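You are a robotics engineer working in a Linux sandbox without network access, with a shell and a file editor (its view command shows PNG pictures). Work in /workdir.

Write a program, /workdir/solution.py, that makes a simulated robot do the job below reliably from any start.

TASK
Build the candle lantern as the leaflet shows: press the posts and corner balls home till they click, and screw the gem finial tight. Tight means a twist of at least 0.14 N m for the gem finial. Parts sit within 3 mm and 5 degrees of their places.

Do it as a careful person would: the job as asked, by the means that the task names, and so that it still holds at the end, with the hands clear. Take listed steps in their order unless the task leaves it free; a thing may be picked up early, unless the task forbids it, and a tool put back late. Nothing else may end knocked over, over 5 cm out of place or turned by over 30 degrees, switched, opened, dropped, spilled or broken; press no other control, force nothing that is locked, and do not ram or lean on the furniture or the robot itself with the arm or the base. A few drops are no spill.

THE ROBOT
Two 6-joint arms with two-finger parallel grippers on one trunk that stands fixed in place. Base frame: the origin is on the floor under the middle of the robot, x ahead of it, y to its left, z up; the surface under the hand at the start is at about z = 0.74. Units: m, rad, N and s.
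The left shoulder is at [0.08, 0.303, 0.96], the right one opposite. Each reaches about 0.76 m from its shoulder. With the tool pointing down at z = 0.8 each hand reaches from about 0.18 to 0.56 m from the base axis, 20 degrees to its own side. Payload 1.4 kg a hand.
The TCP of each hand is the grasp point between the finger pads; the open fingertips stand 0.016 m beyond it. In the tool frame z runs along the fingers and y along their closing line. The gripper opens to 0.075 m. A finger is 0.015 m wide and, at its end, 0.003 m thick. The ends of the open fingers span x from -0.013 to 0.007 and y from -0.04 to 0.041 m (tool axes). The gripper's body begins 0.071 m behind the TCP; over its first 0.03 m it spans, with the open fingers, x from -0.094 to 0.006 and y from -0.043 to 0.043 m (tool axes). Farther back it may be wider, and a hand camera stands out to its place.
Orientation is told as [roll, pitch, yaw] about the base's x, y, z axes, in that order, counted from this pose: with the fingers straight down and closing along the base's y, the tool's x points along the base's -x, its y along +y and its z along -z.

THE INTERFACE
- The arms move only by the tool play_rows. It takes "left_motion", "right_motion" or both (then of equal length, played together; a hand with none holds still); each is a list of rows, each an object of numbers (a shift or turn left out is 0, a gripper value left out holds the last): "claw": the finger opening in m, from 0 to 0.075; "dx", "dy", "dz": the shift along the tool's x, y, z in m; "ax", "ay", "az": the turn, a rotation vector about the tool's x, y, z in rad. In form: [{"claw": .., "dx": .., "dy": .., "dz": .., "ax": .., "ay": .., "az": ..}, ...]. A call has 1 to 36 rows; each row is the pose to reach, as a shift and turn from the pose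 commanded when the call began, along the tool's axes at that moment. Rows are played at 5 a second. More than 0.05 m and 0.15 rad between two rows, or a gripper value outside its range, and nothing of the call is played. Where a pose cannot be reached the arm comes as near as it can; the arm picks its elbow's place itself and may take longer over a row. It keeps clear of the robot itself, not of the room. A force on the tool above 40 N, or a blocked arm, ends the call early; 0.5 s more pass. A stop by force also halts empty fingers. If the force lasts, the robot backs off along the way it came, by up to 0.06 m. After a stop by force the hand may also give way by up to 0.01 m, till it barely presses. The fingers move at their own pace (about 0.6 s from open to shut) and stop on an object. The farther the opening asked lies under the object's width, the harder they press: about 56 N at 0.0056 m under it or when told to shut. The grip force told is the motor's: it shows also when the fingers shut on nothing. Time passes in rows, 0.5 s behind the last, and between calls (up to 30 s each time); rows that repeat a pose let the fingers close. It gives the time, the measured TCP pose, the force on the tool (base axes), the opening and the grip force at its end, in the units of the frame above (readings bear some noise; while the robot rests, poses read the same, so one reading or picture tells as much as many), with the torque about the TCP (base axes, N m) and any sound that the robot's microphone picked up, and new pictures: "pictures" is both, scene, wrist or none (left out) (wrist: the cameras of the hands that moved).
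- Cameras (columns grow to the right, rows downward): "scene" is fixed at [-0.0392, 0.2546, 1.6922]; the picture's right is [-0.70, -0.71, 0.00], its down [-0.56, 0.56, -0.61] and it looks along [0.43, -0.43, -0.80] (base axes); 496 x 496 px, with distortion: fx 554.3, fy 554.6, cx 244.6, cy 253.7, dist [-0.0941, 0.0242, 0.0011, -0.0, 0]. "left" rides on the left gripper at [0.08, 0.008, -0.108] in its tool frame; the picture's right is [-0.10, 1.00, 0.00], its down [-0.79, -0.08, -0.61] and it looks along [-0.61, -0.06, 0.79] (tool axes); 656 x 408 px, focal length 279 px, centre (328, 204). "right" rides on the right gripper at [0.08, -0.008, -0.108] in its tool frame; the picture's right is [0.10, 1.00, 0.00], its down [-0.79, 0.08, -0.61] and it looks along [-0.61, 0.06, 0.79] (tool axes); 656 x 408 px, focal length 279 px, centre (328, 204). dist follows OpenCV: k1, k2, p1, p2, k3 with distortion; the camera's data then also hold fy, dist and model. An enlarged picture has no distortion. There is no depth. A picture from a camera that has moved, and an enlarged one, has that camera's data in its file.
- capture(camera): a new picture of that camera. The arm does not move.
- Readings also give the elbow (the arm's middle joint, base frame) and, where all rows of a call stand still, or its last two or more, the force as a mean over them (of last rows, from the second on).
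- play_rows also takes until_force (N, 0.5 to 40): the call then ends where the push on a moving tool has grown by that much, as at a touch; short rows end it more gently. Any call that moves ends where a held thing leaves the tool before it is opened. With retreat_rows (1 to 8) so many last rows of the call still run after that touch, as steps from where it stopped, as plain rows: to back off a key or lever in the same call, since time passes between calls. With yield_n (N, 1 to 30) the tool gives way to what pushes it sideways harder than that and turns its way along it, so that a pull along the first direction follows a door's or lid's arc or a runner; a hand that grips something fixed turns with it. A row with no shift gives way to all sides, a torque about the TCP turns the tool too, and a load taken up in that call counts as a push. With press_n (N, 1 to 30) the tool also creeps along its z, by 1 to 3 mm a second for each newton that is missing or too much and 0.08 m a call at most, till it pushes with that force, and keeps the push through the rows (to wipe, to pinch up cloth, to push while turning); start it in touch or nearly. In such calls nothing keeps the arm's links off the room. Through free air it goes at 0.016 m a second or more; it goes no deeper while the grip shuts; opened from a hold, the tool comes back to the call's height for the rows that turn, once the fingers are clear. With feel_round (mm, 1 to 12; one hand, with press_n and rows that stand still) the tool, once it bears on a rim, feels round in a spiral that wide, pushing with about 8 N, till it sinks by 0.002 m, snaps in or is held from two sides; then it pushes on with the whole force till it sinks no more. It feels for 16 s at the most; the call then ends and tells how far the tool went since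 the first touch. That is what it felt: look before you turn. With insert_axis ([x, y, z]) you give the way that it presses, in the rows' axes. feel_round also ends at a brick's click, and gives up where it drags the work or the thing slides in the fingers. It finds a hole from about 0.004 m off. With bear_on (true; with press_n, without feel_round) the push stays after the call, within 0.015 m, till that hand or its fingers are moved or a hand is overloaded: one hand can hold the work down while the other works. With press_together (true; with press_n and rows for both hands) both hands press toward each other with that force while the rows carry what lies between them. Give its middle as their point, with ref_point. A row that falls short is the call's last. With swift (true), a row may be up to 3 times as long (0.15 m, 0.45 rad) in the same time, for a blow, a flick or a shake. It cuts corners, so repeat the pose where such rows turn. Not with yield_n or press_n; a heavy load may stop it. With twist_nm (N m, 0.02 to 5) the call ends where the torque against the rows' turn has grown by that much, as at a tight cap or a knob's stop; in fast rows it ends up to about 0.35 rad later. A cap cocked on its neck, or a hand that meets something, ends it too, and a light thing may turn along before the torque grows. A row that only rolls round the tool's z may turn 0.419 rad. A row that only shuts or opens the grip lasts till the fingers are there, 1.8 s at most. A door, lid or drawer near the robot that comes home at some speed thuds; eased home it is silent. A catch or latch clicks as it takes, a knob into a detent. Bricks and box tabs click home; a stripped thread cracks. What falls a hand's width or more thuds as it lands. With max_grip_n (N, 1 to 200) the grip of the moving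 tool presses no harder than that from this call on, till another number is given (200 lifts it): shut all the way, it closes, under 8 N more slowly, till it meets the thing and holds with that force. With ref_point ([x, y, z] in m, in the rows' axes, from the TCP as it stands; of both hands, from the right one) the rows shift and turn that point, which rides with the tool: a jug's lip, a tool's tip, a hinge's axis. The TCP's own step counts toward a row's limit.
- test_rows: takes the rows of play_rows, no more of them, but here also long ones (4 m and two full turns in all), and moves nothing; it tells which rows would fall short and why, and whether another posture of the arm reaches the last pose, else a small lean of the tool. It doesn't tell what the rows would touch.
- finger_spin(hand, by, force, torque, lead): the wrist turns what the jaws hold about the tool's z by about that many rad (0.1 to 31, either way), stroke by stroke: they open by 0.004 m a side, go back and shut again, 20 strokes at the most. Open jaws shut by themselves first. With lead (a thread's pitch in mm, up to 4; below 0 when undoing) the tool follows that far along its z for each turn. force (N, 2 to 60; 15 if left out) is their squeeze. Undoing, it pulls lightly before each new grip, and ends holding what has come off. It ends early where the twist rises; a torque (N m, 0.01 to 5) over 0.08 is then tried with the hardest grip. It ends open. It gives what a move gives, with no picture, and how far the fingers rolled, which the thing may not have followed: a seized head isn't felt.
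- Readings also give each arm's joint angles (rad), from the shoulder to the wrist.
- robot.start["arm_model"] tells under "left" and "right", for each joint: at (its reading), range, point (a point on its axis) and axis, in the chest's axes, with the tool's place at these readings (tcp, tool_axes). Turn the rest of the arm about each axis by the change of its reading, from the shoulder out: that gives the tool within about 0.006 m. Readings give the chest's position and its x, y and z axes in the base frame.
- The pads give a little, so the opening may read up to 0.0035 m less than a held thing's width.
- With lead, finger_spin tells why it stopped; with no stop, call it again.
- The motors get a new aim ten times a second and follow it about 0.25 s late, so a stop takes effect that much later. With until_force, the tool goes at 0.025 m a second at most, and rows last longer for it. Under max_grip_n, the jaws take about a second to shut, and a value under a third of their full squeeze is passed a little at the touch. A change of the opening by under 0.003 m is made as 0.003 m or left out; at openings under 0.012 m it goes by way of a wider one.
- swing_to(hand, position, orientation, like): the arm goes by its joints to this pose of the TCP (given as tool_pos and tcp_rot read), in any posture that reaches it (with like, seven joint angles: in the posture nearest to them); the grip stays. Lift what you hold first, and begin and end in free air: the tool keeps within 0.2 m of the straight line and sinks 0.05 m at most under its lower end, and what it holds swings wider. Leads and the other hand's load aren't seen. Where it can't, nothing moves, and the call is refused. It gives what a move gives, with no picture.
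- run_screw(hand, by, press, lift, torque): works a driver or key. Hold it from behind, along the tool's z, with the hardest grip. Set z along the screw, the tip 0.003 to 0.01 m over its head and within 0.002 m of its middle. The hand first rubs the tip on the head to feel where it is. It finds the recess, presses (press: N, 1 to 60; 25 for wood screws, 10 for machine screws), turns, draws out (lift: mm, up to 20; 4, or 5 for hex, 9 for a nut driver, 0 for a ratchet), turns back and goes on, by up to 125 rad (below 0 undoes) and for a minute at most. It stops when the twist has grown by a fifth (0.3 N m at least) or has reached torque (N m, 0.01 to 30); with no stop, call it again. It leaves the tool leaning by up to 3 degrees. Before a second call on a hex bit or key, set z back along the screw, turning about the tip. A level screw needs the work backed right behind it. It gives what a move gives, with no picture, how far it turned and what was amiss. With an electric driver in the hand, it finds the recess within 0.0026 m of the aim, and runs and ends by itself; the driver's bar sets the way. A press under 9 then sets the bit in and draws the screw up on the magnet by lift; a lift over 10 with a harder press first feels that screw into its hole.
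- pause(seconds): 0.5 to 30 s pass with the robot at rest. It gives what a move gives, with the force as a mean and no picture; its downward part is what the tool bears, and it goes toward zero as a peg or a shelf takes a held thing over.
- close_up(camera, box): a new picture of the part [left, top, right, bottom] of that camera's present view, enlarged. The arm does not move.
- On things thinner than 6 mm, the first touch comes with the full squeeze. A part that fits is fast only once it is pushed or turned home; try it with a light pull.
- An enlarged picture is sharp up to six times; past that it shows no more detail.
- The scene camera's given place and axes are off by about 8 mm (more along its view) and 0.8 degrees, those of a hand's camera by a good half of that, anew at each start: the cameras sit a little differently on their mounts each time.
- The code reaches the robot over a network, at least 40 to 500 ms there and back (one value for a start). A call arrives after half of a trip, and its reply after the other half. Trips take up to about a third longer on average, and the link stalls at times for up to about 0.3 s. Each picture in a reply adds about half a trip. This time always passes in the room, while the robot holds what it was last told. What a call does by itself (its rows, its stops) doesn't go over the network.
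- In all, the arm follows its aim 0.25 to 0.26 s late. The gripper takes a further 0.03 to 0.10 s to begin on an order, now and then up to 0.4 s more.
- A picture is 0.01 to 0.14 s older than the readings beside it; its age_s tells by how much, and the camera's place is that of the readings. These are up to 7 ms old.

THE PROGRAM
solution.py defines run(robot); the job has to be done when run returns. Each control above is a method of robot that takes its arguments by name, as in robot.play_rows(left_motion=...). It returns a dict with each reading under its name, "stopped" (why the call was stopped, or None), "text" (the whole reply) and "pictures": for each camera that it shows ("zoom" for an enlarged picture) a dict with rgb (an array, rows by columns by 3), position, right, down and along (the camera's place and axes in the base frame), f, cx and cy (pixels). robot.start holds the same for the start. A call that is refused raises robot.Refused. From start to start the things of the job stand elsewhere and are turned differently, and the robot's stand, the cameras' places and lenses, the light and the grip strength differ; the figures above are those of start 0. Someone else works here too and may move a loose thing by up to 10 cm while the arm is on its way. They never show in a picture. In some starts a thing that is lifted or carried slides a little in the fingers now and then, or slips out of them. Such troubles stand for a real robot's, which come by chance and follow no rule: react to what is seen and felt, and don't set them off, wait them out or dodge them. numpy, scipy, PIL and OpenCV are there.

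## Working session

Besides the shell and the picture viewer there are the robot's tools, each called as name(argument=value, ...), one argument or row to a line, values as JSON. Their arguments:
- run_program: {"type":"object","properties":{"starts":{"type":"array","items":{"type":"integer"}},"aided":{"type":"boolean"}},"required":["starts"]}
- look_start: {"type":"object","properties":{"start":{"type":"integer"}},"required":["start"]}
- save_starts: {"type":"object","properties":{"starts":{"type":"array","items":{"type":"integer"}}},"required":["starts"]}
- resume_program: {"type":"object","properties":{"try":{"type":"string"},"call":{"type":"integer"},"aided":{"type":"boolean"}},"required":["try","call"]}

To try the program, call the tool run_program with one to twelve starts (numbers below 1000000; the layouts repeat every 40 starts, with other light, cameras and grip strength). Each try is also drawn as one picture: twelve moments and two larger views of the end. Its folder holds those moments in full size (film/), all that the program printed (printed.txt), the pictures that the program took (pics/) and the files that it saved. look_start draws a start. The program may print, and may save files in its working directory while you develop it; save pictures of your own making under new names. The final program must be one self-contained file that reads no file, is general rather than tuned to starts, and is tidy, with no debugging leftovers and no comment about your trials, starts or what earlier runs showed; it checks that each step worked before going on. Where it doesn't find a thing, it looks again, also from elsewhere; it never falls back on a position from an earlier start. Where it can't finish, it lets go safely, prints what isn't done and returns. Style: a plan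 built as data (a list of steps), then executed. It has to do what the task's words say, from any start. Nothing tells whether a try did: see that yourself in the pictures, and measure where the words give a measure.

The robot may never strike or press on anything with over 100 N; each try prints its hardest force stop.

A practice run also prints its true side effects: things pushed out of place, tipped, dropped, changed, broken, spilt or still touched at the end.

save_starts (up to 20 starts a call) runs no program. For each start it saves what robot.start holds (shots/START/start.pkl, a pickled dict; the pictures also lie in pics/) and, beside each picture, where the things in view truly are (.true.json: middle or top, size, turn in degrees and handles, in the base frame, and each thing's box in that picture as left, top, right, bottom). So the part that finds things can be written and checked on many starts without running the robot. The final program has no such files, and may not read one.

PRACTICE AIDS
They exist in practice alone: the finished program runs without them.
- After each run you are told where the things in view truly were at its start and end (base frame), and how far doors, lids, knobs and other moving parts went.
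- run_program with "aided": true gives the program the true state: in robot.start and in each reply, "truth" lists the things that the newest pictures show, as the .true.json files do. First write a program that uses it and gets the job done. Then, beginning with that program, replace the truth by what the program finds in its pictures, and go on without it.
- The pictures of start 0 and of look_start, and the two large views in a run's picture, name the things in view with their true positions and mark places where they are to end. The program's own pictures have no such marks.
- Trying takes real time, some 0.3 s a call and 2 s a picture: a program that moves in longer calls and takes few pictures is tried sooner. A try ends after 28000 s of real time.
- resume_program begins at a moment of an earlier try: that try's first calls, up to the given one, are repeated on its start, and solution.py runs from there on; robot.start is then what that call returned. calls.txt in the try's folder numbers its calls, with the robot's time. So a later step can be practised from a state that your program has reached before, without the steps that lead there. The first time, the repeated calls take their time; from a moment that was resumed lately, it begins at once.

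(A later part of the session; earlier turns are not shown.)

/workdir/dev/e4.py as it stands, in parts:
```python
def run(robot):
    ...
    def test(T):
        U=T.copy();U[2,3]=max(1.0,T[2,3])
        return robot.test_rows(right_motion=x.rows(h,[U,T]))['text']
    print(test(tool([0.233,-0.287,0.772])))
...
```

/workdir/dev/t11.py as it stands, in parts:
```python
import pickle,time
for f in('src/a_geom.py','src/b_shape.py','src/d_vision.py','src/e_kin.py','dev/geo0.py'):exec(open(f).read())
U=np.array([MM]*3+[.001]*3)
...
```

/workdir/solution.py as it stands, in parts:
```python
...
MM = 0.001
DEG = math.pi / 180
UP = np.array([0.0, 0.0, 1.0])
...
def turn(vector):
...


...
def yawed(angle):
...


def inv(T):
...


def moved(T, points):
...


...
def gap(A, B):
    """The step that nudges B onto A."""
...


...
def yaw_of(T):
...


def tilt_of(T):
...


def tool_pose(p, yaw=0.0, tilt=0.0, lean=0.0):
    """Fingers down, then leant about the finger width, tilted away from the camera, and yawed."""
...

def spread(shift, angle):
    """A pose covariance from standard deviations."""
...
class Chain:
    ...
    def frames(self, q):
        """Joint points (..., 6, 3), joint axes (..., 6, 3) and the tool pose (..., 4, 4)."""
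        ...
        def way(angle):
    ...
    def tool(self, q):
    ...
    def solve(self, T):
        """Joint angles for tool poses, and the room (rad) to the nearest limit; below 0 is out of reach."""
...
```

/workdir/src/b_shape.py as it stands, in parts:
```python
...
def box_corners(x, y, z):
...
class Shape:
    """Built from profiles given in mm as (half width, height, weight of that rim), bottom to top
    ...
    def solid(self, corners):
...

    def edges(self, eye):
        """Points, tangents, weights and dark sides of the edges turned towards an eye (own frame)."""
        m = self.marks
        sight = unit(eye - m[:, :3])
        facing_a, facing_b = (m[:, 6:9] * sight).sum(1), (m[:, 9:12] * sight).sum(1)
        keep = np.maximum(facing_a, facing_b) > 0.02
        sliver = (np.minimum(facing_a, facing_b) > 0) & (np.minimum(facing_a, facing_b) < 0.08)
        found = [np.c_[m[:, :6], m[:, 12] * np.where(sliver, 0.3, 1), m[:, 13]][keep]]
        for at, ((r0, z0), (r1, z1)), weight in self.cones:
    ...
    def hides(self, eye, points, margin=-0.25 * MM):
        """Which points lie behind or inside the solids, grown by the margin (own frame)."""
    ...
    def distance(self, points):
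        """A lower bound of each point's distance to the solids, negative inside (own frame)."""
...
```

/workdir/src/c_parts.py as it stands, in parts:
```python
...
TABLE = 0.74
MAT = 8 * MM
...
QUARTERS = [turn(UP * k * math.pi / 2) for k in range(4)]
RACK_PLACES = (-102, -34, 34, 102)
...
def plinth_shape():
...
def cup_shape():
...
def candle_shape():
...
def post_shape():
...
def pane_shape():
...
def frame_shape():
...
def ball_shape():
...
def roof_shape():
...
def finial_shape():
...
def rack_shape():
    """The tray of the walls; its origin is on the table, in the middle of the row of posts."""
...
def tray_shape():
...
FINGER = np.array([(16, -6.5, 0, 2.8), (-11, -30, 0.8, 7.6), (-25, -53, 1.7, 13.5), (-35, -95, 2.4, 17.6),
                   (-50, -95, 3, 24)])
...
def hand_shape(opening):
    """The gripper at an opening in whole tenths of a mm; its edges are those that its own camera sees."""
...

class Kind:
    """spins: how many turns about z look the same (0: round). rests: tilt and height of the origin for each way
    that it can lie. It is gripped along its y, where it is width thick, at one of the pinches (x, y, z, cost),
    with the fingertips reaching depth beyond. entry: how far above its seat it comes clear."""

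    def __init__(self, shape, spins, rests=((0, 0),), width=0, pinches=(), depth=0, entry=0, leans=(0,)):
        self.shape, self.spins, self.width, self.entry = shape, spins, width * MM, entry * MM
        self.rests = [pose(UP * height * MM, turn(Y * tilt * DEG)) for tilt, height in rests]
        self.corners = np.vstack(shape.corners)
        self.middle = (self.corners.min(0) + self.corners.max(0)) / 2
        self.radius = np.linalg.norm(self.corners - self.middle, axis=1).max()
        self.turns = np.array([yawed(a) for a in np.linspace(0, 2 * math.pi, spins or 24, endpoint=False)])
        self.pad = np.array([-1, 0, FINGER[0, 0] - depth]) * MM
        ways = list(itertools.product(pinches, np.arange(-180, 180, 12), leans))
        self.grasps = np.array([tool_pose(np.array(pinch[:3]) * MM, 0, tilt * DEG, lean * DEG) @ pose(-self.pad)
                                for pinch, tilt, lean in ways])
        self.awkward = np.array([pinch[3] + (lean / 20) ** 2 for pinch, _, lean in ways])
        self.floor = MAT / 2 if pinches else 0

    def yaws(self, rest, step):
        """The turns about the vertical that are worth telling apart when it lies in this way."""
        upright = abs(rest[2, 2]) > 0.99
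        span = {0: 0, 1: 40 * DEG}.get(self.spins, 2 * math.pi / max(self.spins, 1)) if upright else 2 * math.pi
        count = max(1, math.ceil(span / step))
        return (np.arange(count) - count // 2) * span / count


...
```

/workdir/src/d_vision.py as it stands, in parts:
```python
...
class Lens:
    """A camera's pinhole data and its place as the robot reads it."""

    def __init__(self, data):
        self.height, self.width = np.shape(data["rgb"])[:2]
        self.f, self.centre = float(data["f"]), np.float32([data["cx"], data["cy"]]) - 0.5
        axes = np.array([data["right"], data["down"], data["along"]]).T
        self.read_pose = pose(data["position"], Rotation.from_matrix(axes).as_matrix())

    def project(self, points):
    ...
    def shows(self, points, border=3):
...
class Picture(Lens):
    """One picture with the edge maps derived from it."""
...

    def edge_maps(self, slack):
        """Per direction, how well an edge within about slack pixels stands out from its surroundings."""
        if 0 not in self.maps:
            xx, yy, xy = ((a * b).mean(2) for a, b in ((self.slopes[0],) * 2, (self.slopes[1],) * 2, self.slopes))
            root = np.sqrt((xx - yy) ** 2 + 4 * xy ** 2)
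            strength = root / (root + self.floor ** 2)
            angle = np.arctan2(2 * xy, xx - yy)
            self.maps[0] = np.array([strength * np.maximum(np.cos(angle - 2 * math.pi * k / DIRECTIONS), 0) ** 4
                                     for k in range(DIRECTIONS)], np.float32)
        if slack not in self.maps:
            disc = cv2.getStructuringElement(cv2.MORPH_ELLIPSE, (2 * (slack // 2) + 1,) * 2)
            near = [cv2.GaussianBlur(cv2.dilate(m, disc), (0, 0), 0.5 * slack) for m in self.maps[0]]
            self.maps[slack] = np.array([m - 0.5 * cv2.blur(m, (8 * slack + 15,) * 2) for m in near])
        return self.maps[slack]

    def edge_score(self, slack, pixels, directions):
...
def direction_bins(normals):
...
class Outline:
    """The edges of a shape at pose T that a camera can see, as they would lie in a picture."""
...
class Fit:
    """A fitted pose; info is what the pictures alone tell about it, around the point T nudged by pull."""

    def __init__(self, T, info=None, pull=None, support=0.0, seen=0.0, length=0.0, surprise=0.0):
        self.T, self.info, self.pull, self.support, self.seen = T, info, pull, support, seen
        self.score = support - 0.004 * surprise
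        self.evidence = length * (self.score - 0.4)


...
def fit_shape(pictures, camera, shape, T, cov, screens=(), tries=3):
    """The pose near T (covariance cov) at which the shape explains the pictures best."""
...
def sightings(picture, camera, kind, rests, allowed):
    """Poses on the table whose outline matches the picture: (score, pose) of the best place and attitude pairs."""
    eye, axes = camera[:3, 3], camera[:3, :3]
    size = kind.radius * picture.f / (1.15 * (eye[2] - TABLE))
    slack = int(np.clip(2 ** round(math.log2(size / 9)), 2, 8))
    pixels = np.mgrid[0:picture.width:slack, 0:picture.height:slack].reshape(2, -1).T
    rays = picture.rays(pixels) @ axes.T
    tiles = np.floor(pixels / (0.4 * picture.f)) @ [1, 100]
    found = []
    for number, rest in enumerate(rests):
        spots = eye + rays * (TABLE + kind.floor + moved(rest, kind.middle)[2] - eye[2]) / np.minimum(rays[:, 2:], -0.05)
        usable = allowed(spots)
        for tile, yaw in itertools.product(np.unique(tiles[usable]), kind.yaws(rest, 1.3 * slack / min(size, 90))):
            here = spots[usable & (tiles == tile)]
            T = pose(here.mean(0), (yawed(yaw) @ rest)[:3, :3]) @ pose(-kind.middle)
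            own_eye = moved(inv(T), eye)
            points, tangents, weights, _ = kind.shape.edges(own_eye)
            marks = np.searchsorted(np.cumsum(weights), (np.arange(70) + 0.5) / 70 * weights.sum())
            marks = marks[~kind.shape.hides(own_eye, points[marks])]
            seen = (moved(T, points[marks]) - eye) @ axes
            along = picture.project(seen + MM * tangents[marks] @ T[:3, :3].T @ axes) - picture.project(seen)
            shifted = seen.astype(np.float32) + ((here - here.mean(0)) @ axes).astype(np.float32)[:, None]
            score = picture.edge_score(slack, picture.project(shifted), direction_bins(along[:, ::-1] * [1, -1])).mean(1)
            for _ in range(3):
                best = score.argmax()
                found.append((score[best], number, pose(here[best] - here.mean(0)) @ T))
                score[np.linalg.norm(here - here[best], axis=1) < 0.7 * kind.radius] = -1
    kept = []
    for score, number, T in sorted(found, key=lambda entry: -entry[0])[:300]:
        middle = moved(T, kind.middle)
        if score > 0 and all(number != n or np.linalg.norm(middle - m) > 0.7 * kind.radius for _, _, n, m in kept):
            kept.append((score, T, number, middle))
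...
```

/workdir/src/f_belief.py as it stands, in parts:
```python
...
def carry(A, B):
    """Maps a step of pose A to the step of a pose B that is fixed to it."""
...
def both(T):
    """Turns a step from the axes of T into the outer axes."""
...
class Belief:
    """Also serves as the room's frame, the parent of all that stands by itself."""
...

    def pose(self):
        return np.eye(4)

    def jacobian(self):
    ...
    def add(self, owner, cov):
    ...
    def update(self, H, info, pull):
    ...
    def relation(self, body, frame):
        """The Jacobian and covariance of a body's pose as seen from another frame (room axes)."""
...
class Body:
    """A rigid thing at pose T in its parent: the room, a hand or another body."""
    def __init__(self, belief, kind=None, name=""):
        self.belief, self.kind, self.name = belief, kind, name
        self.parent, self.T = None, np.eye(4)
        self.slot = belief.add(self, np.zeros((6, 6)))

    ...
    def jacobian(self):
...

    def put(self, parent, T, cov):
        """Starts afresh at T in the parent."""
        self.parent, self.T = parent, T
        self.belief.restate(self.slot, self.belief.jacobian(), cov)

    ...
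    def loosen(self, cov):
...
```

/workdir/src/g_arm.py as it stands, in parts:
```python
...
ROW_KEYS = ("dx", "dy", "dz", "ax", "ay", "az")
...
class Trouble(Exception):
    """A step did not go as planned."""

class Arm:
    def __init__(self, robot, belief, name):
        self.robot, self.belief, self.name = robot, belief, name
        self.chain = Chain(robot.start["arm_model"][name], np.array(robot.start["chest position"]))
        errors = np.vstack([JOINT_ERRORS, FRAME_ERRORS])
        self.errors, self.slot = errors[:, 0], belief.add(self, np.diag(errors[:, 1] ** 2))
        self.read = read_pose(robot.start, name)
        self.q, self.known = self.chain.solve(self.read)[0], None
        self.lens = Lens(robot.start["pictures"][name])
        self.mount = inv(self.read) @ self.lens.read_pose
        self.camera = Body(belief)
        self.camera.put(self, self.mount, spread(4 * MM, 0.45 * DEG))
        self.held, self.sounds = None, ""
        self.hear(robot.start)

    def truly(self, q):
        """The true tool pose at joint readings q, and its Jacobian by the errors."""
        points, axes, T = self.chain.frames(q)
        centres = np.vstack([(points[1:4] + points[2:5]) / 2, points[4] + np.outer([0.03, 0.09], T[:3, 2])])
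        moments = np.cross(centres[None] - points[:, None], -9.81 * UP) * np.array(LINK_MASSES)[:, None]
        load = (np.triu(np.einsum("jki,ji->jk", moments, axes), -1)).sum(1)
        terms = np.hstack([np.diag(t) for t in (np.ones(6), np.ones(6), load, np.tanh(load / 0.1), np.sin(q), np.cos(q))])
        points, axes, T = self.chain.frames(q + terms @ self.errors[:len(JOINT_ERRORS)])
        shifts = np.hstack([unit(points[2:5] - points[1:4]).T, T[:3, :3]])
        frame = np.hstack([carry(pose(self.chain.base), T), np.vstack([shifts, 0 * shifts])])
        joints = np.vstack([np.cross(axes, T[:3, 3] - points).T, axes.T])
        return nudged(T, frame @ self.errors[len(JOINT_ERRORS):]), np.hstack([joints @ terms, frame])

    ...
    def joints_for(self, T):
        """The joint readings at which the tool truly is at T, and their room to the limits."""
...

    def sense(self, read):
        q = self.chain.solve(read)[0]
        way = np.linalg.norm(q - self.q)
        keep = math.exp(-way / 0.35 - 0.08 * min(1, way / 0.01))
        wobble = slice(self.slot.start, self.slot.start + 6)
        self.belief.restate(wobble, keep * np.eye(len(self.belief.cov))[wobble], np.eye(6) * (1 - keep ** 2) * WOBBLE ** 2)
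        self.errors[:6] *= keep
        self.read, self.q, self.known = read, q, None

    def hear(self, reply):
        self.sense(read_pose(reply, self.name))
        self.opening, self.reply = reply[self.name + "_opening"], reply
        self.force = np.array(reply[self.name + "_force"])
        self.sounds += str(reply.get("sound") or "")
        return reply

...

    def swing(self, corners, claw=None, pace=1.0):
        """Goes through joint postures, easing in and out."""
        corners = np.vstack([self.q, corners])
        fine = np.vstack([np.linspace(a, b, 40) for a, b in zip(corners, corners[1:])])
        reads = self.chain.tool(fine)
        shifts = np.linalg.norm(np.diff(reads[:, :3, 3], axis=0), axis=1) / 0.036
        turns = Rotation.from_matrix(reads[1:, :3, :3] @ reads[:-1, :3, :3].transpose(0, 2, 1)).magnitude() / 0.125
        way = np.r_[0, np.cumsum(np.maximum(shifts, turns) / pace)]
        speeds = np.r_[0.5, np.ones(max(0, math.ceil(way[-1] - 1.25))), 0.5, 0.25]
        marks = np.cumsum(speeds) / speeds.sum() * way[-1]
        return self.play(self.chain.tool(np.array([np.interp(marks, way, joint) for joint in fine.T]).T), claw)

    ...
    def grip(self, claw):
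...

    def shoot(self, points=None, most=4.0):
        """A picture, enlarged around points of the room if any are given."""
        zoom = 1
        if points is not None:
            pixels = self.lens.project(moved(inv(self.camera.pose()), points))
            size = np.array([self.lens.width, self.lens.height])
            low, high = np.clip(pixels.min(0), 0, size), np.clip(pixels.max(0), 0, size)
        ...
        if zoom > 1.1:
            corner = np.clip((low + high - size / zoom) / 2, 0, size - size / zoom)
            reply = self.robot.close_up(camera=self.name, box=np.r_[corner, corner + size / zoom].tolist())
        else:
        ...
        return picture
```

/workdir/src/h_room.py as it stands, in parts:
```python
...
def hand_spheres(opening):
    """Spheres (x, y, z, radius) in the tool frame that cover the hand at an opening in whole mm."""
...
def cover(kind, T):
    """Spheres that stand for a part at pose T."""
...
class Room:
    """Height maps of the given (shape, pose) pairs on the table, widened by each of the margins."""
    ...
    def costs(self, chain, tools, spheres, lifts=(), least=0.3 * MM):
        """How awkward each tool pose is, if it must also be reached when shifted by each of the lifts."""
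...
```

```bash
cd /workdir && python - <<'E'
p='src/b_shape.py';s=open(p).read()
s=s.replace('''    def edges(self, eye):''','''    def add(self, other, T):
        marks = other.marks.copy()
        marks[:, :12] = (marks[:, :12].reshape(-1, 3) @ T[:3, :3].T).reshape(-1, 12)
        marks[:, :3] += T[:3, 3]
        self.marks = np.vstack([self.marks, marks * np.r_[np.ones(12), other.spacing / self.spacing, 1]])
        for corners in other.corners:
            self.solid(moved(T, corners) / MM)
        return self

    def edges(self, eye):''')
open(p,'w').write(s)

p='src/c_parts.py';s=open(p).read()
a=s.index('class Kind:')
s=s[:a]+'''# Colours as ranges of warmth, (red - blue) / (red + blue), and of brightness relative to the table.
TEAL, GOLD, SLATE = (-1, -0.25, 0.15, 9), (0.36, 1, 0.2, 9), (-0.3, 0.04, 0.2, 0.95)
PALE, GREY = (-0.12, 0.16, 0.66, 9), (-0.15, 0.15, 0.3, 9)


class Kind:
    """spins: how many turns about z look the same (0: round). rests: the tilt, height and roll of each way that it
    can lie. It is gripped along its y, where it is width thick, at one of the pinches (x, y, z, cost), with the
    fingertips reaching depth beyond. entry: how far above its seat it comes clear."""

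    def __init__(self, shape, spins, tint, rests=((0, 0),), width=0, pinches=(), depth=0, entry=0, leans=(0,),
                 core=None):
        self.shape, self.spins, self.tint, self.width, self.entry = shape, spins, tint, width * MM, entry * MM
        self.rests = [pose(UP * height * MM, turn(Y * tilt * DEG) @ turn(UP * sum(roll) * DEG))
                      for tilt, height, *roll in rests]
        self.corners = np.vstack(shape.corners)
        self.middle = (self.corners.min(0) + self.corners.max(0)) / 2
        self.radius = np.linalg.norm(self.corners - self.middle, axis=1).max()
        inside = np.random.default_rng(0).uniform(self.corners.min(0), self.corners.max(0), (2000, 3))
        self.core = inside[shape.distance(inside) < -MM][:30] if core is None else np.array(core) * MM
        self.turns = np.array([yawed(a) for a in np.linspace(0, 2 * math.pi, spins or 24, endpoint=False)])
        self.pad = np.array([-1, 0, FINGER[0, 0] - depth]) * MM
        ways = list(itertools.product(pinches, np.arange(-180, 180, 12), leans))
        self.grasps = np.array([tool_pose(np.array(pinch[:3]) * MM, 0, tilt * DEG, lean * DEG) @ pose(-self.pad)
                                for pinch, tilt, lean in ways])
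        self.awkward = np.array([pinch[3] + (lean / 20) ** 2 for pinch, _, lean in ways])

    def yaws(self, rest, step):
        """The turns about the vertical that are worth telling apart when it lies in this way."""
        upright = abs(rest[2, 2]) > 0.99
        span = {0: 0, 1: 40 * DEG}.get(self.spins, 2 * math.pi / max(self.spins, 1)) if upright else 2 * math.pi
        count = max(1, math.ceil(span / step))
        return (np.arange(count) - count // 2) * span / count


PANE_BORDER = [(x, 0, z) for x in range(-40, 41, 10) for z in (54, 74, 94) if abs(x) == 40 or z == 94]
PANE_PINCHES = [(0, 0, 88, 0), (22, 0, 88, 1), (-22, 0, 88, 1)]
PLINTH = Kind(plinth_shape(), 4, PALE, ((0, 0),), 63.4, [(0, 0, 24, 0)], 2)
CUP = Kind(cup_shape(), 0, GOLD, ((0, 0), (180, 24), (90, 26)), 52, [(0, 0, 17, 0)], 8, 5)
CANDLE = Kind(candle_shape(), 0, PALE, ((0, 0), (90, 19)), 38, [(0, 0, 36, 0), (0, 0, 14, 0.5)], 9, 21)
POST = Kind(post_shape(), 4, GREY, ((90, 9),), 18, [(0, 0, 87, 0), (0, 0, 45, 3)], 8, 12)
MIRROR, PANE = (Kind(pane_shape(), 2, tint, ((90, 1.5, 90),), 3, PANE_PINCHES, 10, 105, core=PANE_BORDER)
                for tint in (GOLD, GREY))
FRAME = Kind(frame_shape(), 4, PALE, ((0, 0),), 27, [(0, y, z, z / 2 - 4) for y in (50.5, -50.5) for z in (8, 10)], 5, 7)
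BALL = Kind(ball_shape(), 0, GREY, ((0, 8), (180, 11.5), (155, 11.5), (130, 11.5), (100, 11.5), (70, 11.5)),
            23, [(0, 0, 0, 0)], 4.5, 8, (0, -20, 20))
ROOF = Kind(roof_shape(), 4, (-0.12, 0.16, 0.45, 9), ((0, 10),), 30, [(0, 0, 27, 0)], 6, 20)
FINIAL = Kind(finial_shape(), 8, TEAL, ((0, 0), (180, 24), (90, 13), (124.5, 19.8), (46, 5.6)), 26, [(0, 0, 11, 0)], 6, 9)

POST_HOLES = [pose((x * MM, 0, 22 * MM)) for x in RACK_PLACES]
PANE_SLOTS = [pose((x * MM, 120 * MM, MAT), QUARTERS[1]) for x in RACK_PLACES]
TRAY = Kind(tray_shape(), 1, SLATE)
RACK = Kind(rack_shape(), 1, SLATE, core=list(itertools.product(range(-130, 131, 30), (-24, 30, 55, 178), (8,))))
FULL_RACK = Kind(functools.reduce(lambda shape, hole: shape.add(POST.shape, hole), POST_HOLES, rack_shape()), 1, SLATE,
                 core=RACK.core / MM)
FLAT = (PLINTH, TRAY, RACK, FULL_RACK)
'''
open(p,'w').write(s)

p='src/d_vision.py';s=open(p).read()
s=s.replace('''    def __init__(self, data):
        super().__init__(data)
        self.rgb''','''    def __init__(self, data, level=160.0):
        super().__init__(data)
        self.level = level
        self.rgb''')
s=s.replace('''    def edge_maps(self, slack):''','''    def share(self, tint, pixels):
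        """The share of the pixels (last axis but one) that have this tint."""
        if tint not in self.maps:
            red, _, blue = np.moveaxis(self.soft, 2, 0)
            warmth, light = (red - blue) / (red + blue + 10), self.soft.mean(2) / self.level
            self.maps[tint] = (warmth > tint[0]) & (warmth < tint[1]) & (light > tint[2]) & (light < tint[3])
        u, v = np.moveaxis(np.rint(pixels).astype(np.int32), -1, 0)
        inside = (u >= 0) & (v >= 0) & (u < self.width) & (v < self.height)
        return (self.maps[tint].take(v * self.width + u, mode="clip") & inside).sum(-1) / np.maximum(inside.sum(-1), 1)

    def edge_maps(self, slack):''')
s=s.replace('''    size = kind.radius * picture.f / (1.15 * (eye[2] - TABLE))
''','''    size = kind.radius * picture.f / (1.15 * (eye[2] - TABLE))
    floor = TABLE + (0 if kind in FLAT else MAT / 2)
''').replace("(TABLE + kind.floor + moved","(floor + moved")
s=s.replace('''            shifted = seen.astype(np.float32) + ((here - here.mean(0)) @ axes).astype(np.float32)[:, None]
            score = picture.edge_score(slack, picture.project(shifted), direction_bins(along[:, ::-1] * [1, -1])).mean(1)
''','''            shifts = np.float32((here - here.mean(0)) @ axes)[:, None]
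            score = picture.edge_score(slack, picture.project(np.float32(seen) + shifts), direction_bins(along[:, ::-1] * [1, -1]))
            colour = picture.share(kind.tint, picture.project(np.float32((moved(T, kind.core) - eye) @ axes) + shifts))
            score = (score.mean(1) + 0.1) * np.minimum(1.25 * colour, 1)
''')
open(p,'w').write(s)

p='src/f_belief.py';s=open(p).read()
s=s.replace('''    def pose(self):
        return self.parent.pose() @ self.T
''','''    @property
    def shape(self):
        return self.kind.shape

    def pose(self):
        return self.parent.pose() @ self.T

    def root(self):
        """The outermost body that it rests in."""
        return self.parent.root() if isinstance(self.parent, Body) else self
''')
s=s.replace('''    def put(self, parent, T, cov):
        """Starts afresh at T in the parent."""
        self.parent, self.T = parent, T
''','''    def put(self, parent, T, cov, play=None):
        """Starts afresh at T in the parent; play is how far it may shift there unnoticed."""
        self.parent, self.T, self.play = parent, T, cov if play is None else play
''')
s=s.replace("self.parent, self.T = None, np.eye(4)","self.parent, self.T, self.play = None, np.eye(4), None")
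open(p,'w').write(s)

p='src/g_arm.py';s=open(p).read()
a=s.index('    def shoot(self')
s=s[:a].rstrip()+'\n'
s=s.replace('''        self.lens = Lens(robot.start["pictures"][name])
        self.mount = inv(self.read) @ self.lens.read_pose
        self.camera = Body(belief)
        self.camera.put(self, self.mount, spread(4 * MM, 0.45 * DEG))
''','''        self.camera = Camera(self)
''')
s=s.replace('''    def truly(self, q):''','''    @property
    def shape(self):
        return hand_shape(max(0, round(self.opening / MM * 10)))

    def truly(self, q):''')
s=s.replace('''class Arm:
''','''class Camera(Body):
    def __init__(self, arm):
        super().__init__(arm.belief, name=arm.name)
        first = arm.robot.start["pictures"][arm.name]
        self.lens, self.level = Lens(first), np.percentile(np.mean(first["rgb"], 2), 75)
        self.mount = inv(arm.read) @ self.lens.read_pose
        self.put(arm, self.mount, spread(4 * MM, 0.45 * DEG))

    def shoot(self, points=None, most=6.0):
        """A picture, enlarged around points of the room if any are given."""
        zoom, robot = 1, self.parent.robot
        if points is not None:
            pixels = self.lens.project(moved(inv(self.pose()), points))
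            size = np.array([self.lens.width, self.lens.height])
            low, high = np.clip(pixels.min(0), 0, size), np.clip(pixels.max(0), 0, size)
            zoom = min(most, (size / (high - low + 16)).min())
        if zoom > 1.1:
            corner = np.clip((low + high - size / zoom) / 2, 0, size - size / zoom)
            data = robot.close_up(camera=self.name, box=np.r_[corner, corner + size / zoom].tolist())["pictures"]["zoom"]
        else:
            data = robot.capture(camera=self.name)["pictures"][self.name]
        picture = Picture(data, self.level)
        self.parent.sense(picture.read_pose @ inv(self.mount))
        return picture


class Arm:
''')
open(p,'w').write(s)
E
cat > src/i_station.py <<'E'


# ---------------------------------------------------------------------------
# The work station: getting about, looking and searching
# ---------------------------------------------------------------------------

KIT = {"plinth": PLINTH, "rack": FULL_RACK, "tray": TRAY, "frame": FRAME, "roof": ROOF, "cup": CUP, "candle": CANDLE,
       "finial": FINIAL, **{f"ball {n}": BALL for n in (1, 2, 3, 4)}, **{f"post {n}": POST for n in (1, 2, 3, 4)},
       "mirror": MIRROR, **{f"pane {n}": PANE for n in (1, 2, 3)}}
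LEAFLET = Shape().solid([(x, y, z) for y in (-900, 900) for x, z in ((155, 0), (293, 260), (400, 0), (400, 260))])
UNSEEN = Shape().solid(box_corners((160, 700), (-900, 900), (740, 880))).add(LEAFLET, pose((0.33, 0, TABLE)))
TABLE_SPOTS = np.array(list(itertools.product(np.arange(0.13, 0.66, 0.02), np.arange(-0.8, 0.7, 0.02), (TABLE + 0.015,))))
ON_TABLE = spread(np.array([2.5, 2.5, 0.1]) * MM, np.array([0.05, 0.05, 2.5]) * DEG)
IN_SEAT = spread(0.4 * MM, 1.2 * DEG)
FOUND, SEEN = 0.55, 0.42


class Station:
    def __init__(self, robot):
        self.robot, self.belief, self.rng = robot, Belief(), np.random.default_rng(0)
        self.arms = [Arm(robot, self.belief, name) for name in ("right", "left")]
        self.bodies = {name: Body(self.belief, kind, name) for name, kind in KIT.items()}
        self.plinth, self.rack = self.bodies["plinth"], self.bodies["rack"]

    def other(self, arm):
        return self.arms[arm is self.arms[0]]

    def located(self):
        return [body for body in self.bodies.values() if body.root().parent]

    def missing(self):
        return [body for body in self.bodies.values() if not body.parent]

    # Getting about

    def room(self, arm=None, without=(), extra=()):
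        """What stands on the table; for a given arm also the other arm."""
        things = [(body.shape, body.pose()) for body in self.located()
                  if body not in without and body.root().parent is self.belief]
        things.append((LEAFLET, pose(self.rack.T[:3, 3])) if self.rack.parent else (UNSEEN, np.eye(4)))
        room = Room(things + list(extra))
        if arm:
            room.other = self.other(arm).obstacle()
        return room

    def travel(self, arm, T, claw=None, room=None):
        """Takes the tool to T along a free path."""
        room = room or self.room(arm)
        path = room.path(arm.chain, arm.posture(), arm.chain.solve(T)[0], arm.spheres(claw), self.rng)
        if path is None:
            raise Trouble(f"the {arm.name} arm finds no free way")
        stopped = arm.swing([arm.joints_for(arm.chain.tool(q))[0] for q in path], claw)
        if stopped or np.linalg.norm(gap(T, arm.pose())[:3]) > 15 * MM:
            raise Trouble(f"the {arm.name} arm did not arrive ({stopped})")

    def park(self, arm):
        side = np.sign(arm.chain.base[1])
        T = tool_pose((0.23, 0.54 * side, 1.0), 0.9 * side)
        if np.linalg.norm(gap(T, arm.pose())[:3]) > 0.05:
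            self.travel(arm, T)

    # Looking

    def screens(self, camera, body, T=None):
        """All that may stand between a camera and a body."""
        eye = camera.pose()[:3, 3]
        middle, radius = (body.pose()[:3, 3], 0.05) if body in self.arms else (
            moved(body.pose() if T is None else T, body.kind.middle), body.kind.radius)
        screens = [(arm.shape, arm.pose(), (0.8 if arm.camera is camera else 2) * MM)
                   for arm in self.arms if arm is not body and np.linalg.norm(arm.pose()[:3, 3] - eye) < 0.45]
        for thing in self.located():
            centre = moved(thing.pose(), thing.kind.middle)
            nearest = eye + (middle - eye) * np.clip((centre - eye) @ (middle - eye) / np.sum((middle - eye) ** 2), 0, 1)
            if thing is not body and np.linalg.norm(centre - nearest) < radius + thing.kind.radius and thing.kind is not TRAY:
                screens.append((thing.shape, thing.pose(), -MM if thing is getattr(body, "parent", None) else 0.6 * MM))
        return screens

    def learn(self, camera, body, fit):
        """Takes a fit into the belief; a body that is not where it was thought to be has shifted."""
        eye = camera.pose()[:3, 3]
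        sight = fit.T[:3, 3] - eye
        bias = spread(0.1 * MM, 0.15 * DEG) + block_diag(0.004 ** 2 * np.outer(sight, sight), np.zeros((3, 3)))
        soften = np.linalg.inv(np.eye(6) + fit.info @ bias)
        info, pull = soften @ fit.info, soften @ (fit.info @ gap(fit.T, body.pose()) + fit.pull)
        for looser in (1, 4, 25, 0):
            H, cov = self.belief.relation(body, camera)
            weighed = np.linalg.solve(np.eye(6) + info @ cov, pull)
            fit.surprise = weighed @ cov @ weighed
            if fit.surprise < 22 or not looser or body in self.arms:
                break
            for shifted in {body, body.root()}:
                shifted.loosen(looser * shifted.play)
        self.belief.update(H, info, pull)

    def measure(self, camera, pictures, body):
        """Fits a body to the pictures near where it is expected. None if it is out of sight, else whether it is there."""
        cov, screens = 3 * self.belief.relation(body, camera)[1] + spread(0.5 * MM, 0.5 * DEG), self.screens(camera, body)
        play = np.zeros((6, 6))
        for link in {body, body.root()} if body not in self.arms else ():
            outer = carry(link.pose(), body.pose()) @ both(link.parent.pose())
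            play += outer @ link.play @ outer.T
        best = Fit(None, surprise=NEVER)
        for scale in (1, 12):
            fit = fit_shape(pictures, camera.pose(), body.shape, body.pose(), cov + scale * play, screens)
            best = fit if fit.score > best.score + 0.08 and (scale == 1 or fit.support > FOUND) else best
            if best.support > FOUND + 0.1 or best.seen < 0.12:
                break
        self.fit = best
        if best.seen < 0.12:
            return None
        if best.support > SEEN:
            self.learn(camera, body, best)
        return best.support > SEEN

    def look(self, arm, *groups):
        """One close picture for each group of bodies; tells for each body what measure does."""
        seen = {}
        for group in groups:
            points = [moved(body.pose(), np.vstack(body.shape.corners[:2] + body.shape.corners[4:6] if body in self.arms
                                                   else body.shape.corners)) for body in group]
            picture = arm.camera.shoot(np.vstack(points), 4.5)
            for body in group:
                seen[body] = self.measure(arm.camera, [picture], body)
        return seen

    # Searching

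    def vacant(self, spots):
        """Whether a thing that is still missing could lie at each spot."""
        free = np.all((spots[:, :2] > TABLE_SPOTS[0, :2]) & (spots[:, :2] < TABLE_SPOTS[-1, :2]), axis=1)
        for body in self.located():
            if body.parent is self.belief and body.kind not in (RACK, TRAY):
                free &= np.linalg.norm(spots - moved(body.T, body.kind.middle), axis=1) > 0.6 * body.kind.radius
        return free & (LEAFLET.distance(spots - self.rack.T[:3, 3]) > 0 if self.rack.parent else True)

    def examine(self, camera, wide, body, guess):
        """The best fit of a missing body to a close picture of a place, over all the ways that it can lie."""
        kind, middle = body.kind, moved(guess, body.kind.middle)
        picture, guesses = wide, [guess]
        if kind.radius < 0.12:
            picture = camera.shoot(middle + 1.2 * kind.radius * np.vstack([np.eye(3), -np.eye(3)]))
            near = sightings(picture, camera.pose(), kind, kind.rests,
                             lambda spots: np.linalg.norm(spots - middle, axis=1) < 8 * MM + 0.25 * kind.radius)
            guesses = [T for _, T in near[:6]] or guesses
        J = camera.jacobian()[3:5]
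        askew, sight = math.sqrt(np.trace(J @ self.belief.cov @ J.T)), middle - camera.pose()[:3, 3]
        lean = math.hypot(askew, (0.5 if kind in FLAT else 9) * DEG)
        cov = spread(2 * MM + 0.02 * kind.radius, (lean, lean, 6 * DEG))
        cov[:3, :3] += np.outer(sight, sight) * (0.02 ** 2 + askew ** 2)
        screens = self.screens(camera, body, guess)
        fits = [(fit_shape([picture], camera.pose(), kind.shape, T, cov, screens, 2), T) for T in guesses]
        fit, T = max(fits, key=lambda entry: entry[0].evidence)
        self.picture, self.fit = picture, fit
        fit.colour = picture.share(kind.tint, picture.project(moved(inv(camera.pose()) @ fit.T, kind.core)))
        return fit, T

    def identify(self, camera, wide, bodies, rests):
        """Looks in a picture for missing bodies of one kind."""
        kind = bodies[0].kind
        for score, guess in sightings(wide, camera.pose(), kind, kind.rests[:rests], self.vacant)[:2 * len(bodies) + 1]:
            middle = moved(guess, kind.middle)[None]
            hidden = any(shape.hides(moved(inv(T), camera.pose()[:3, 3]), moved(inv(T), middle), 2 * MM)[0]
                         for shape, T, _ in self.screens(camera, bodies[0], guess)) and kind.radius < 0.12
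            if score < 0.3 or hidden or not self.vacant(middle)[0]:
                continue
            fit, T = self.examine(camera, wide, bodies[0], guess)
            if fit.support > FOUND and fit.seen > 0.55 and fit.colour > 0.7:
                body, flat = bodies.pop(0), kind in FLAT
                lean = (0.05 if flat else 8) * DEG
                body.put(self.belief, T, spread((0.05, 0.05, (0.1 if flat else 5) * MM), (lean, lean, 15 * DEG)),
                         ON_TABLE if flat else spread(2.5 * MM, 3 * DEG))
                self.learn(camera, body, fit)
                if kind is FULL_RACK:
                    self.stock_rack(camera, wide)
                if not bodies:
                    return

    def stock_rack(self, camera, picture):
        """The rack holds the posts and the panes; the most golden pane is the mirror."""
        self.rack.kind, view = RACK, inv(camera.pose()) @ self.rack.T
        slots = sorted(PANE_SLOTS, key=lambda slot: -picture.share(GOLD, picture.project(moved(view @ slot, PANE.core))))
        posts, panes = ([body for body in self.bodies.values() if body.kind in kinds] for kinds in ((POST,), (MIRROR, PANE)))
        for post, hole in zip(posts, POST_HOLES):
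            post.put(self.rack, hole, IN_SEAT)
        for pane, slot in zip(panes, slots):
            pane.put(self.rack, slot, spread(np.array([0.5, 2, 0.3]) * MM, np.array([0.2, 2.5, 0.6]) * DEG))

    def viewpoints(self, arm):
        """Tool poses high over the table, and how well each shows each spot of it."""
        side, draw = np.sign(arm.chain.base[1]), self.rng.uniform
        tools = np.array([tool_pose(arm.chain.base * [1, 1, 0] + turn(UP * swing) @ (draw(0.2, 0.42), 0, draw(0.97, 1.05)),
                                    swing + draw(-1.8, 1.8), draw(-0.45, 0.2))
                          for swing in side * draw(-1.2, 1.0, 900)])
        tools = tools[self.room().costs(arm.chain, tools, arm.spheres(), least=35 * MM) < 2][:200]
        spots = np.array([moved(inv(T @ arm.camera.T), TABLE_SPOTS) for T in tools])
        beside_hand = spots[..., 1] < np.maximum(-0.16 * spots[..., 2], 1.1 * np.abs(spots[..., 0]) - 0.3 * spots[..., 2])
        nearness = np.clip(2.6 - 4.5 * np.linalg.norm(spots, axis=-1), 0, 1)
        return [(arm, T) for T in tools], arm.camera.lens.shows(spots, 30) * beside_hand * nearness

    def search(self, wanted, near=None):
        """Looks from one place after another till the wanted bodies are found."""
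        views, shown = zip(*(self.viewpoints(arm) for arm in self.arms if not arm.held))
        views, shown = sum(views, []), np.vstack(shown)
        eyes = np.array([(T @ arm.camera.T)[:3, 3] for arm, T in views])
        chances = 0.1 + np.exp(-np.sum((TABLE_SPOTS - (0.4, -0.2, TABLE)) ** 2 / np.array([0.2, 0.5, 1]) ** 2, axis=1))
        if near is not None:
            chances += 30 * np.exp(-np.sum((TABLE_SPOTS - near)[:, :2] ** 2, axis=1) / 0.13 ** 2)
        for attempt in range(16):
            if all(body.parent for body in wanted):
                return
            best = (shown @ (chances * self.vacant(TABLE_SPOTS))).argmax()
            arm, T = views[best]
            chances *= 1 - 0.75 * shown[best]
            shown[np.linalg.norm(eyes - eyes[best], axis=1) < 0.07] *= 0.4
            if not arm.reaches([T]):
                continue
            self.park(self.other(arm))
            self.travel(arm, T, None if arm.opening < 20 * MM else 14 * MM)
            wide = arm.camera.shoot()
            for body in self.located():
                if body.kind in FLAT:
                    self.measure(arm.camera, [wide], body)
            for kind in dict.fromkeys(body.kind for body in self.missing()):
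                bodies = [body for body in self.missing() if body.kind is kind]
                if bodies and (self.rack.parent or kind not in (TRAY, POST, MIRROR, PANE)):
                    self.identify(arm.camera, wide, bodies, 1 if kind in (BALL, FINIAL) else None)
        if not all(body.parent for body in wanted):
            raise Trouble("cannot find the " + ", ".join(body.name for body in wanted if not body.parent))
E
python - <<'E'
p='/workdir/src/g_arm.py';s=open(p).read()
s=s.replace('''    def sense(self, read):''','''    def posture(self):
        """The joint angles that a flawless arm would have with its tool where this one's truly is."""
        return self.chain.solve(self.pose())[0]

    def spheres(self, claw=None):
        """Spheres in the tool frame that cover the hand and its load."""
        spheres = hand_spheres(round((self.opening if claw is None else claw) / MM))
        return np.vstack([spheres, cover(self.held.kind, self.held.T)]) if self.held else spheres

    def obstacle(self):
        joints = self.chain.frames(self.posture())[0]
        limbs = np.vstack([np.linspace(a, b, 7) for a, b in zip(joints[1:4], joints[2:5])])
        spheres = np.vstack([self.spheres()[len(hand_spheres(round(self.opening / MM))) - 4:]])
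        spheres = np.c_[moved(self.pose(), spheres[:, :3]), spheres[:, 3]]
        return self.shape, self.pose(), np.vstack([np.c_[limbs, np.full(len(limbs), 42 * MM)], spheres])

    def sense(self, read):''')
s=s.replace('''    def swing(self''','''    def reaches(self, poses):
        """Whether the robot agrees to take the tool to these poses, as far as its own body goes."""
        reads = self.chain.tool(np.array([self.joints_for(T)[0] for T in poses]))
        self.verdict = self.robot.test_rows(**{self.name + "_motion": self.rows(reads)})
        return "every row is in reach" in self.verdict["text"]

    def swing(self''')
open(p,'w').write(s)
E
cat > dev/hook.py <<'E'

# ======================= development hook =======================
import pickle,time,io,sys,os,traceback
np.set_printoptions(suppress=True,linewidth=200,precision=2)
U=np.array([MM]*3+[DEG]*3)
LOG=open('log.txt','w');STATE=dict(n=0,pic=0,t=0);T00=time.process_time()
def log(*a):print('[%d %.0f %.0fs]'%(STATE['n'],STATE['t'],time.process_time()-T00),*a,file=LOG,flush=True)
def brief(r):
    o=[]
    for h in('left','right'):
        if STATE.get('hand')in(h,'both') and h+'_force' in r:o.append('F%s T%s w%.1f'%(np.round(r[h+'_force'],0),np.round(r[h+'_torque'],2),r[h+'_opening']*1e3))
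    ex={k:v for k,v in r.items() if not k.startswith(('left_','right_','chest')) and k not in('text','t','pictures','truth') and v}
    return ' '.join(o)+' '+(str(ex) if ex else '')
class Spy:
    def __init__(s,r):s.r=r;s.start=r.start;s.Refused=r.Refused
    def __getattr__(s,n):
        f=getattr(s.r,n)
        def g(**k):
            STATE['n']+=1;r=f(**k);STATE['t']=r.get('t',STATE['t']);STATE['hand']=k.get('hand') or ('left' if 'left_motion' in k else 'right')
            if r.get('truth'):STATE['truth']=r['truth']
            if n=='test_rows':
                if 'every row is in reach' not in r['text']:log('test_rows',r['text'][:260].replace('\n',' '))
            elif n not in('capture','close_up'):
                rows=k.get('left_motion')or k.get('right_motion')or[]
                log(n,STATE['hand'][0],len(rows),np.array([rows[-1].get(x,0) for x in ROW_KEYS])/U if rows else'',{a:b for a,b in k.items() if'motion'not in a}or'',brief(r))
                if set(k)&{'press_n','twist_nm','by'} or r.get('stopped'):log('   TEXT',' | '.join(l for l in r['text'].split('\n') if not l.startswith(('left_','right_','chest','t:')))[:500])
            return r
        return g
def overlay(S,camera,pic,body,fit,tag):
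    if not SAVE:return
    im=(255*(pic.rgb[:,:,::-1]/255.)**.85).astype(np.uint8)
    if fit.T is not None:
        o=Outline(pic,camera,body.shape,fit.T,STATE['screens'],1200)
        for u in o.pixels:cv2.circle(im,tuple(np.int32(u*16)),9,(0,0,255),-1,cv2.LINE_AA,4)
    cv2.putText(im,tag,(4,400),0,.55,(0,255,0),2)
    os.makedirs('o',exist_ok=True);cv2.imwrite('o/%04d_%s.jpg'%(STATE['n'],getattr(body,'name','').replace(' ','')),im,[cv2.IMWRITE_JPEG_QUALITY,85])
SAVE=True
def wrap(cls,name):
    f=getattr(cls,name)
    def d(g):setattr(cls,name,lambda *a,**k:g(f,*a,**k));return g
    return d
@wrap(Station,'screens')
def _(f,*a,**k):STATE['screens']=f(*a,**k);return STATE['screens']
@wrap(Station,'measure')
def _(f,S,camera,pictures,body,*a,**k):
    C=camera.pose();before=inv(C)@body.pose();r=f(S,camera,pictures,body,*a,**k);fit=S.fit
    d=gap(C@inv(camera.pose())@body.pose(),C@before)/U
    log('  measure',camera.name[0],body.name,r,'sup %.2f seen %.2f surp %.0f'%(fit.support,fit.seen,getattr(fit,'surprise',-1)),'moved',np.round(d,1),'z%.1f'%(pictures[0].f/279))
    if r is not None:overlay(S,C,pictures[0],body,fit,'%d %s %.2f'%(STATE['n'],body.name,fit.support))
    return r
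@wrap(Station,'examine')
def _(f,S,camera,wide,body,guess):
    fit,T=f(S,camera,wide,body,guess)
    log('  examine',body.name,'sup %.2f seen %.2f col %.2f'%(fit.support,fit.seen,fit.colour),np.round(moved(fit.T,body.kind.middle),3),'tilt %.0f/%.0f'%(tilt_of(fit.T)/DEG,tilt_of(T)/DEG))
    overlay(S,camera.pose(),S.picture,body,fit,'%d ?%s %.2f c%.2f'%(STATE['n'],body.name,fit.support,fit.colour))
    return fit,T
KINDS={n:v for n,v in globals().items() if isinstance(v,Kind)}
def report(S):
    for b in S.located():
        T=b.pose();log('   ',b.name,getattr(b.parent,'name','room'),np.round(moved(T,b.kind.middle)*1e3,1),'yaw %.0f tilt %.0f'%(yaw_of(T)/DEG,tilt_of(T)/DEG))
def checkpoint(S,tag):
    class P(pickle.Pickler):
        def persistent_id(s,o):
            if isinstance(o,Spy):return'robot'
            if isinstance(o,Kind):return[n for n,v in KINDS.items() if v is o][0]
            if isinstance(o,type) and globals().get(o.__name__)is o and o.__module__==Station.__module__:return o.__name__
    keep={k:S.__dict__.pop(k) for k in('fit','picture') if k in S.__dict__}
    with open('ck%04d.pkl'%STATE['n'],'wb') as f:P(f).dump((S,STATE['n']))
    S.__dict__.update(keep);log('CHECKPOINT',tag)
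def restore(robot,path):
    class Un(pickle.Unpickler):
        def persistent_load(s,i):return robot if i=='robot' else globals()[i]
    S,STATE['n']=Un(open(path,'rb')).load();return S
E
cat > dev/build.sh <<'E'
#!/bin/bash
# build.sh [dev-main]: solution.py from the modules (+ hook and a dev main)
cd /workdir
if [ -n "$1" ]; then cat src/*.py dev/hook.py dev/$1.py > solution.py; else cat src/*.py > solution.py; fi
python -c "import solution" && wc -l solution.py; rm -rf __pycache__
E
chmod +x dev/build.sh
cat > dev/m1.py <<'E'
def run(robot):
    S=Station(Spy(robot))
    try:
        for arm in S.arms:
            arm.grip(14*MM);S.look(arm,[arm])
        S.search(list(S.bodies.values()))
    except Exception:log(traceback.format_exc());print(traceback.format_exc()[-600:])
    report(S);checkpoint(S,'survey');print('calls',STATE['n'],'missing',[b.name for b in S.missing()])
E
dev/build.sh m1
```

```text
1459 solution.py
```

run_program(
  starts=[3],
)

```text
start 3: the program ran to its end; ended at 4 s after 4 calls; force stops 0; side effects: none; picture: runs/012_start3/film.png
truly, at the start (base frame, m): lantern plinth middle [0.377, -0.105, 0.753], turned 30.0 degrees; mirror pane middle [0.25, 0.169, 0.797], turned -90.0 degrees; lattice pane middle [0.318, 0.169, 0.797], turned -90.0 degrees; lattice pane middle [0.386, 0.17, 0.797], turned -90.0 degrees; lattice pane middle [0.454, 0.171, 0.797], turned -90.0 degrees; candle cup middle [0.248, -0.285, 0.76], turned -147.0 degrees; battery candle middle [0.241, -0.382, 0.781], turned -22.0 degrees; top frame middle [0.39, -0.297, 0.759], turned 76.0 degrees; lantern roof middle [0.463, -0.474, 0.774], turned -89.0 degrees; grooved post middle [0.253, 0.049, 0.808], turned -90.0 degrees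; grooved post middle [0.321, 0.049, 0.808], turned -90.0 degrees; grooved post middle [0.389, 0.05, 0.808], turned -90.0 degrees; grooved post middle [0.457, 0.051, 0.808], turned -90.0 degrees; gem finial middle [0.221, -0.462, 0.76], turned -90.0 degrees; corner ball middle [0.35, -0.465, 0.758], turned 141.0 degrees; corner ball middle [0.305, -0.422, 0.758], turned -80.0 degrees
truly, at the end (base frame, m): lantern plinth middle [0.377, -0.105, 0.753], turned 30.0 degrees; mirror pane middle [0.25, 0.169, 0.797], turned -90.0 degrees; lattice pane middle [0.318, 0.169, 0.797], turned -90.0 degrees; lattice pane middle [0.386, 0.17, 0.797], turned -90.0 degrees; lattice pane middle [0.454, 0.171, 0.797], turned -90.0 degrees; candle cup middle [0.248, -0.285, 0.76], turned -147.0 degrees; battery candle middle [0.241, -0.382, 0.781], turned -22.0 degrees; top frame middle [0.39, -0.297, 0.759], turned 76.0 degrees; lantern roof middle [0.463, -0.474, 0.774], turned -89.0 degrees; grooved post middle [0.253, 0.049, 0.808], turned -90.0 degrees; grooved post middle [0.321, 0.049, 0.808], turned -90.0 degrees; grooved post middle [0.389, 0.05, 0.808], turned -90.0 degrees; grooved post middle [0.457, 0.051, 0.808], turned -90.0 degrees; gem finial middle [0.221, -0.462, 0.76], turned -90.0 degrees; corner ball middle [0.35, -0.465, 0.758], turned 141.0 degrees; corner ball middle [0.305, -0.422, 0.758], turned -80.0 degrees
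iews, shown = zip(*(self.viewpoints(arm) for arm in self.arms if not arm.held))
                   ~~~^^^^^^^^^^^^^^^^^^^^^^^^^^^^^^^^^^^^^^^^^^^^^^^^^^^^^^^^^^^^^^
  File "solution.py", line 1352, in <genexpr>
    views, shown = zip(*(self.viewpoints(arm) for arm in self.arms if not arm.held))
                         ~~~~~~~~~~~~~~~^^^^^
  File "solution.py", line 1346, in viewpoints
    beside_hand = spots[..., 1] < np.maximum(-0.16 * spots[..., 2], 1.1 * np.abs(spots[..., 0]) - 0.3 * spots[..., 2])
                  ~~~~~^^^^^^^^
IndexError: index 1 is out of bounds for axis 0 with size 0

calls 4 missing ['plinth', 'rack', 'tray', 'frame', 'roof', 'cup', 'candle', 'finial', 'ball 1', 'ball 2', 'ball 3', 'ball 4', 'post 1', 'post 2', 'post 3', 'post 4', 'mirror', 'pane 1', 'pane 2', 'pane 3']
```

```bash
cd /workdir && sed -i 's/least=35 \* MM/least=18 * MM/' src/i_station.py && dev/build.sh m1 && cat runs/012_start3/log.txt | head -8
```

```text
1459 solution.py
[1 1 0s] play_rows r 2 [0. 0. 0. 0. 0. 0.]  F[ 1. -0. -0.] T[ 0.02  0.02 -0.04] w14.0 {"right joints allow a turn about the tool's z of": [2.094, -2.269]}
[2 1 0s]   measure r right True sup 0.84 seen 1.00 surp 2 moved [ 3.6 -0.8  2.7 -0.4 -0.3 -0.2] z2.6
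[3 3 0s] play_rows l 2 [0. 0. 0. 0. 0. 0.]  F[ 0.  1. -1.] T[ 0.03  0.01 -0.01] w14.0 {"left joints allow a turn about the tool's z of": [2.967, -1.047]}
[4 3 1s]   measure l left True sup 0.79 seen 1.00 surp 2 moved [-0.1  2.6 -2.5  0.   0.3 -0.4] z2.6
[4 3 1s] Traceback (most recent call last):
  File "solution.py", line 1457, in run
    S.search(list(S.bodies.values()))
    ~~~~~~~~^^^^^^^^^^^^^^^^^^^^^^^^^
```

run_program(
  starts=[3],
)

```text
start 3: the program ran to its end; ended at 145 s after 76 calls; force stops 0; side effects: none; picture: runs/013_start3/film.png
truly, at the start (base frame, m): lantern plinth middle [0.377, -0.105, 0.753], turned 30.0 degrees; mirror pane middle [0.25, 0.169, 0.797], turned -90.0 degrees; lattice pane middle [0.318, 0.169, 0.797], turned -90.0 degrees; lattice pane middle [0.386, 0.17, 0.797], turned -90.0 degrees; lattice pane middle [0.454, 0.171, 0.797], turned -90.0 degrees; candle cup middle [0.248, -0.285, 0.76], turned -147.0 degrees; battery candle middle [0.241, -0.382, 0.781], turned -22.0 degrees; top frame middle [0.39, -0.297, 0.759], turned 76.0 degrees; lantern roof middle [0.463, -0.474, 0.774], turned -89.0 degrees; grooved post middle [0.253, 0.049, 0.808], turned -90.0 degrees; grooved post middle [0.321, 0.049, 0.808], turned -90.0 degrees; grooved post middle [0.389, 0.05, 0.808], turned -90.0 degrees; grooved post middle [0.457, 0.051, 0.808], turned -90.0 degrees; gem finial middle [0.221, -0.462, 0.76], turned -90.0 degrees; corner ball middle [0.35, -0.465, 0.758], turned 141.0 degrees; corner ball middle [0.305, -0.422, 0.758], turned -80.0 degrees
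truly, at the end (base frame, m): lantern plinth middle [0.377, -0.105, 0.753], turned 30.0 degrees; mirror pane middle [0.25, 0.169, 0.797], turned -90.0 degrees; lattice pane middle [0.318, 0.169, 0.797], turned -90.0 degrees; lattice pane middle [0.386, 0.17, 0.797], turned -90.0 degrees; lattice pane middle [0.454, 0.171, 0.797], turned -90.0 degrees; candle cup middle [0.248, -0.285, 0.76], turned -147.0 degrees; battery candle middle [0.241, -0.382, 0.781], turned -22.0 degrees; top frame middle [0.39, -0.297, 0.759], turned 76.0 degrees; lantern roof middle [0.463, -0.474, 0.774], turned -89.0 degrees; grooved post middle [0.253, 0.049, 0.808], turned -90.0 degrees; grooved post middle [0.321, 0.049, 0.808], turned -90.0 degrees; grooved post middle [0.389, 0.05, 0.808], turned -90.0 degrees; grooved post middle [0.457, 0.051, 0.808], turned -90.0 degrees; gem finial middle [0.221, -0.462, 0.76], turned -90.0 degrees; corner ball middle [0.35, -0.465, 0.758], turned 141.0 degrees; corner ball middle [0.305, -0.422, 0.758], turned -80.0 degrees
Traceback (most recent call last):
  File "solution.py", line 1457, in run
    S.search(list(S.bodies.values()))
    ~~~~~~~~^^^^^^^^^^^^^^^^^^^^^^^^^
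  File "solution.py", line 1378, in search
    raise Trouble("cannot find the " + ", ".join(body.name for body in wanted if not body.parent))
<run_path>.Trouble: cannot find the rack, tray, post 1, post 2, post 3, post 4, mirror, pane 1, pane 2, pane 3

calls 76 missing ['rack', 'tray', 'post 1', 'post 2', 'post 3', 'post 4', 'mirror', 'pane 1', 'pane 2', 'pane 3']
```

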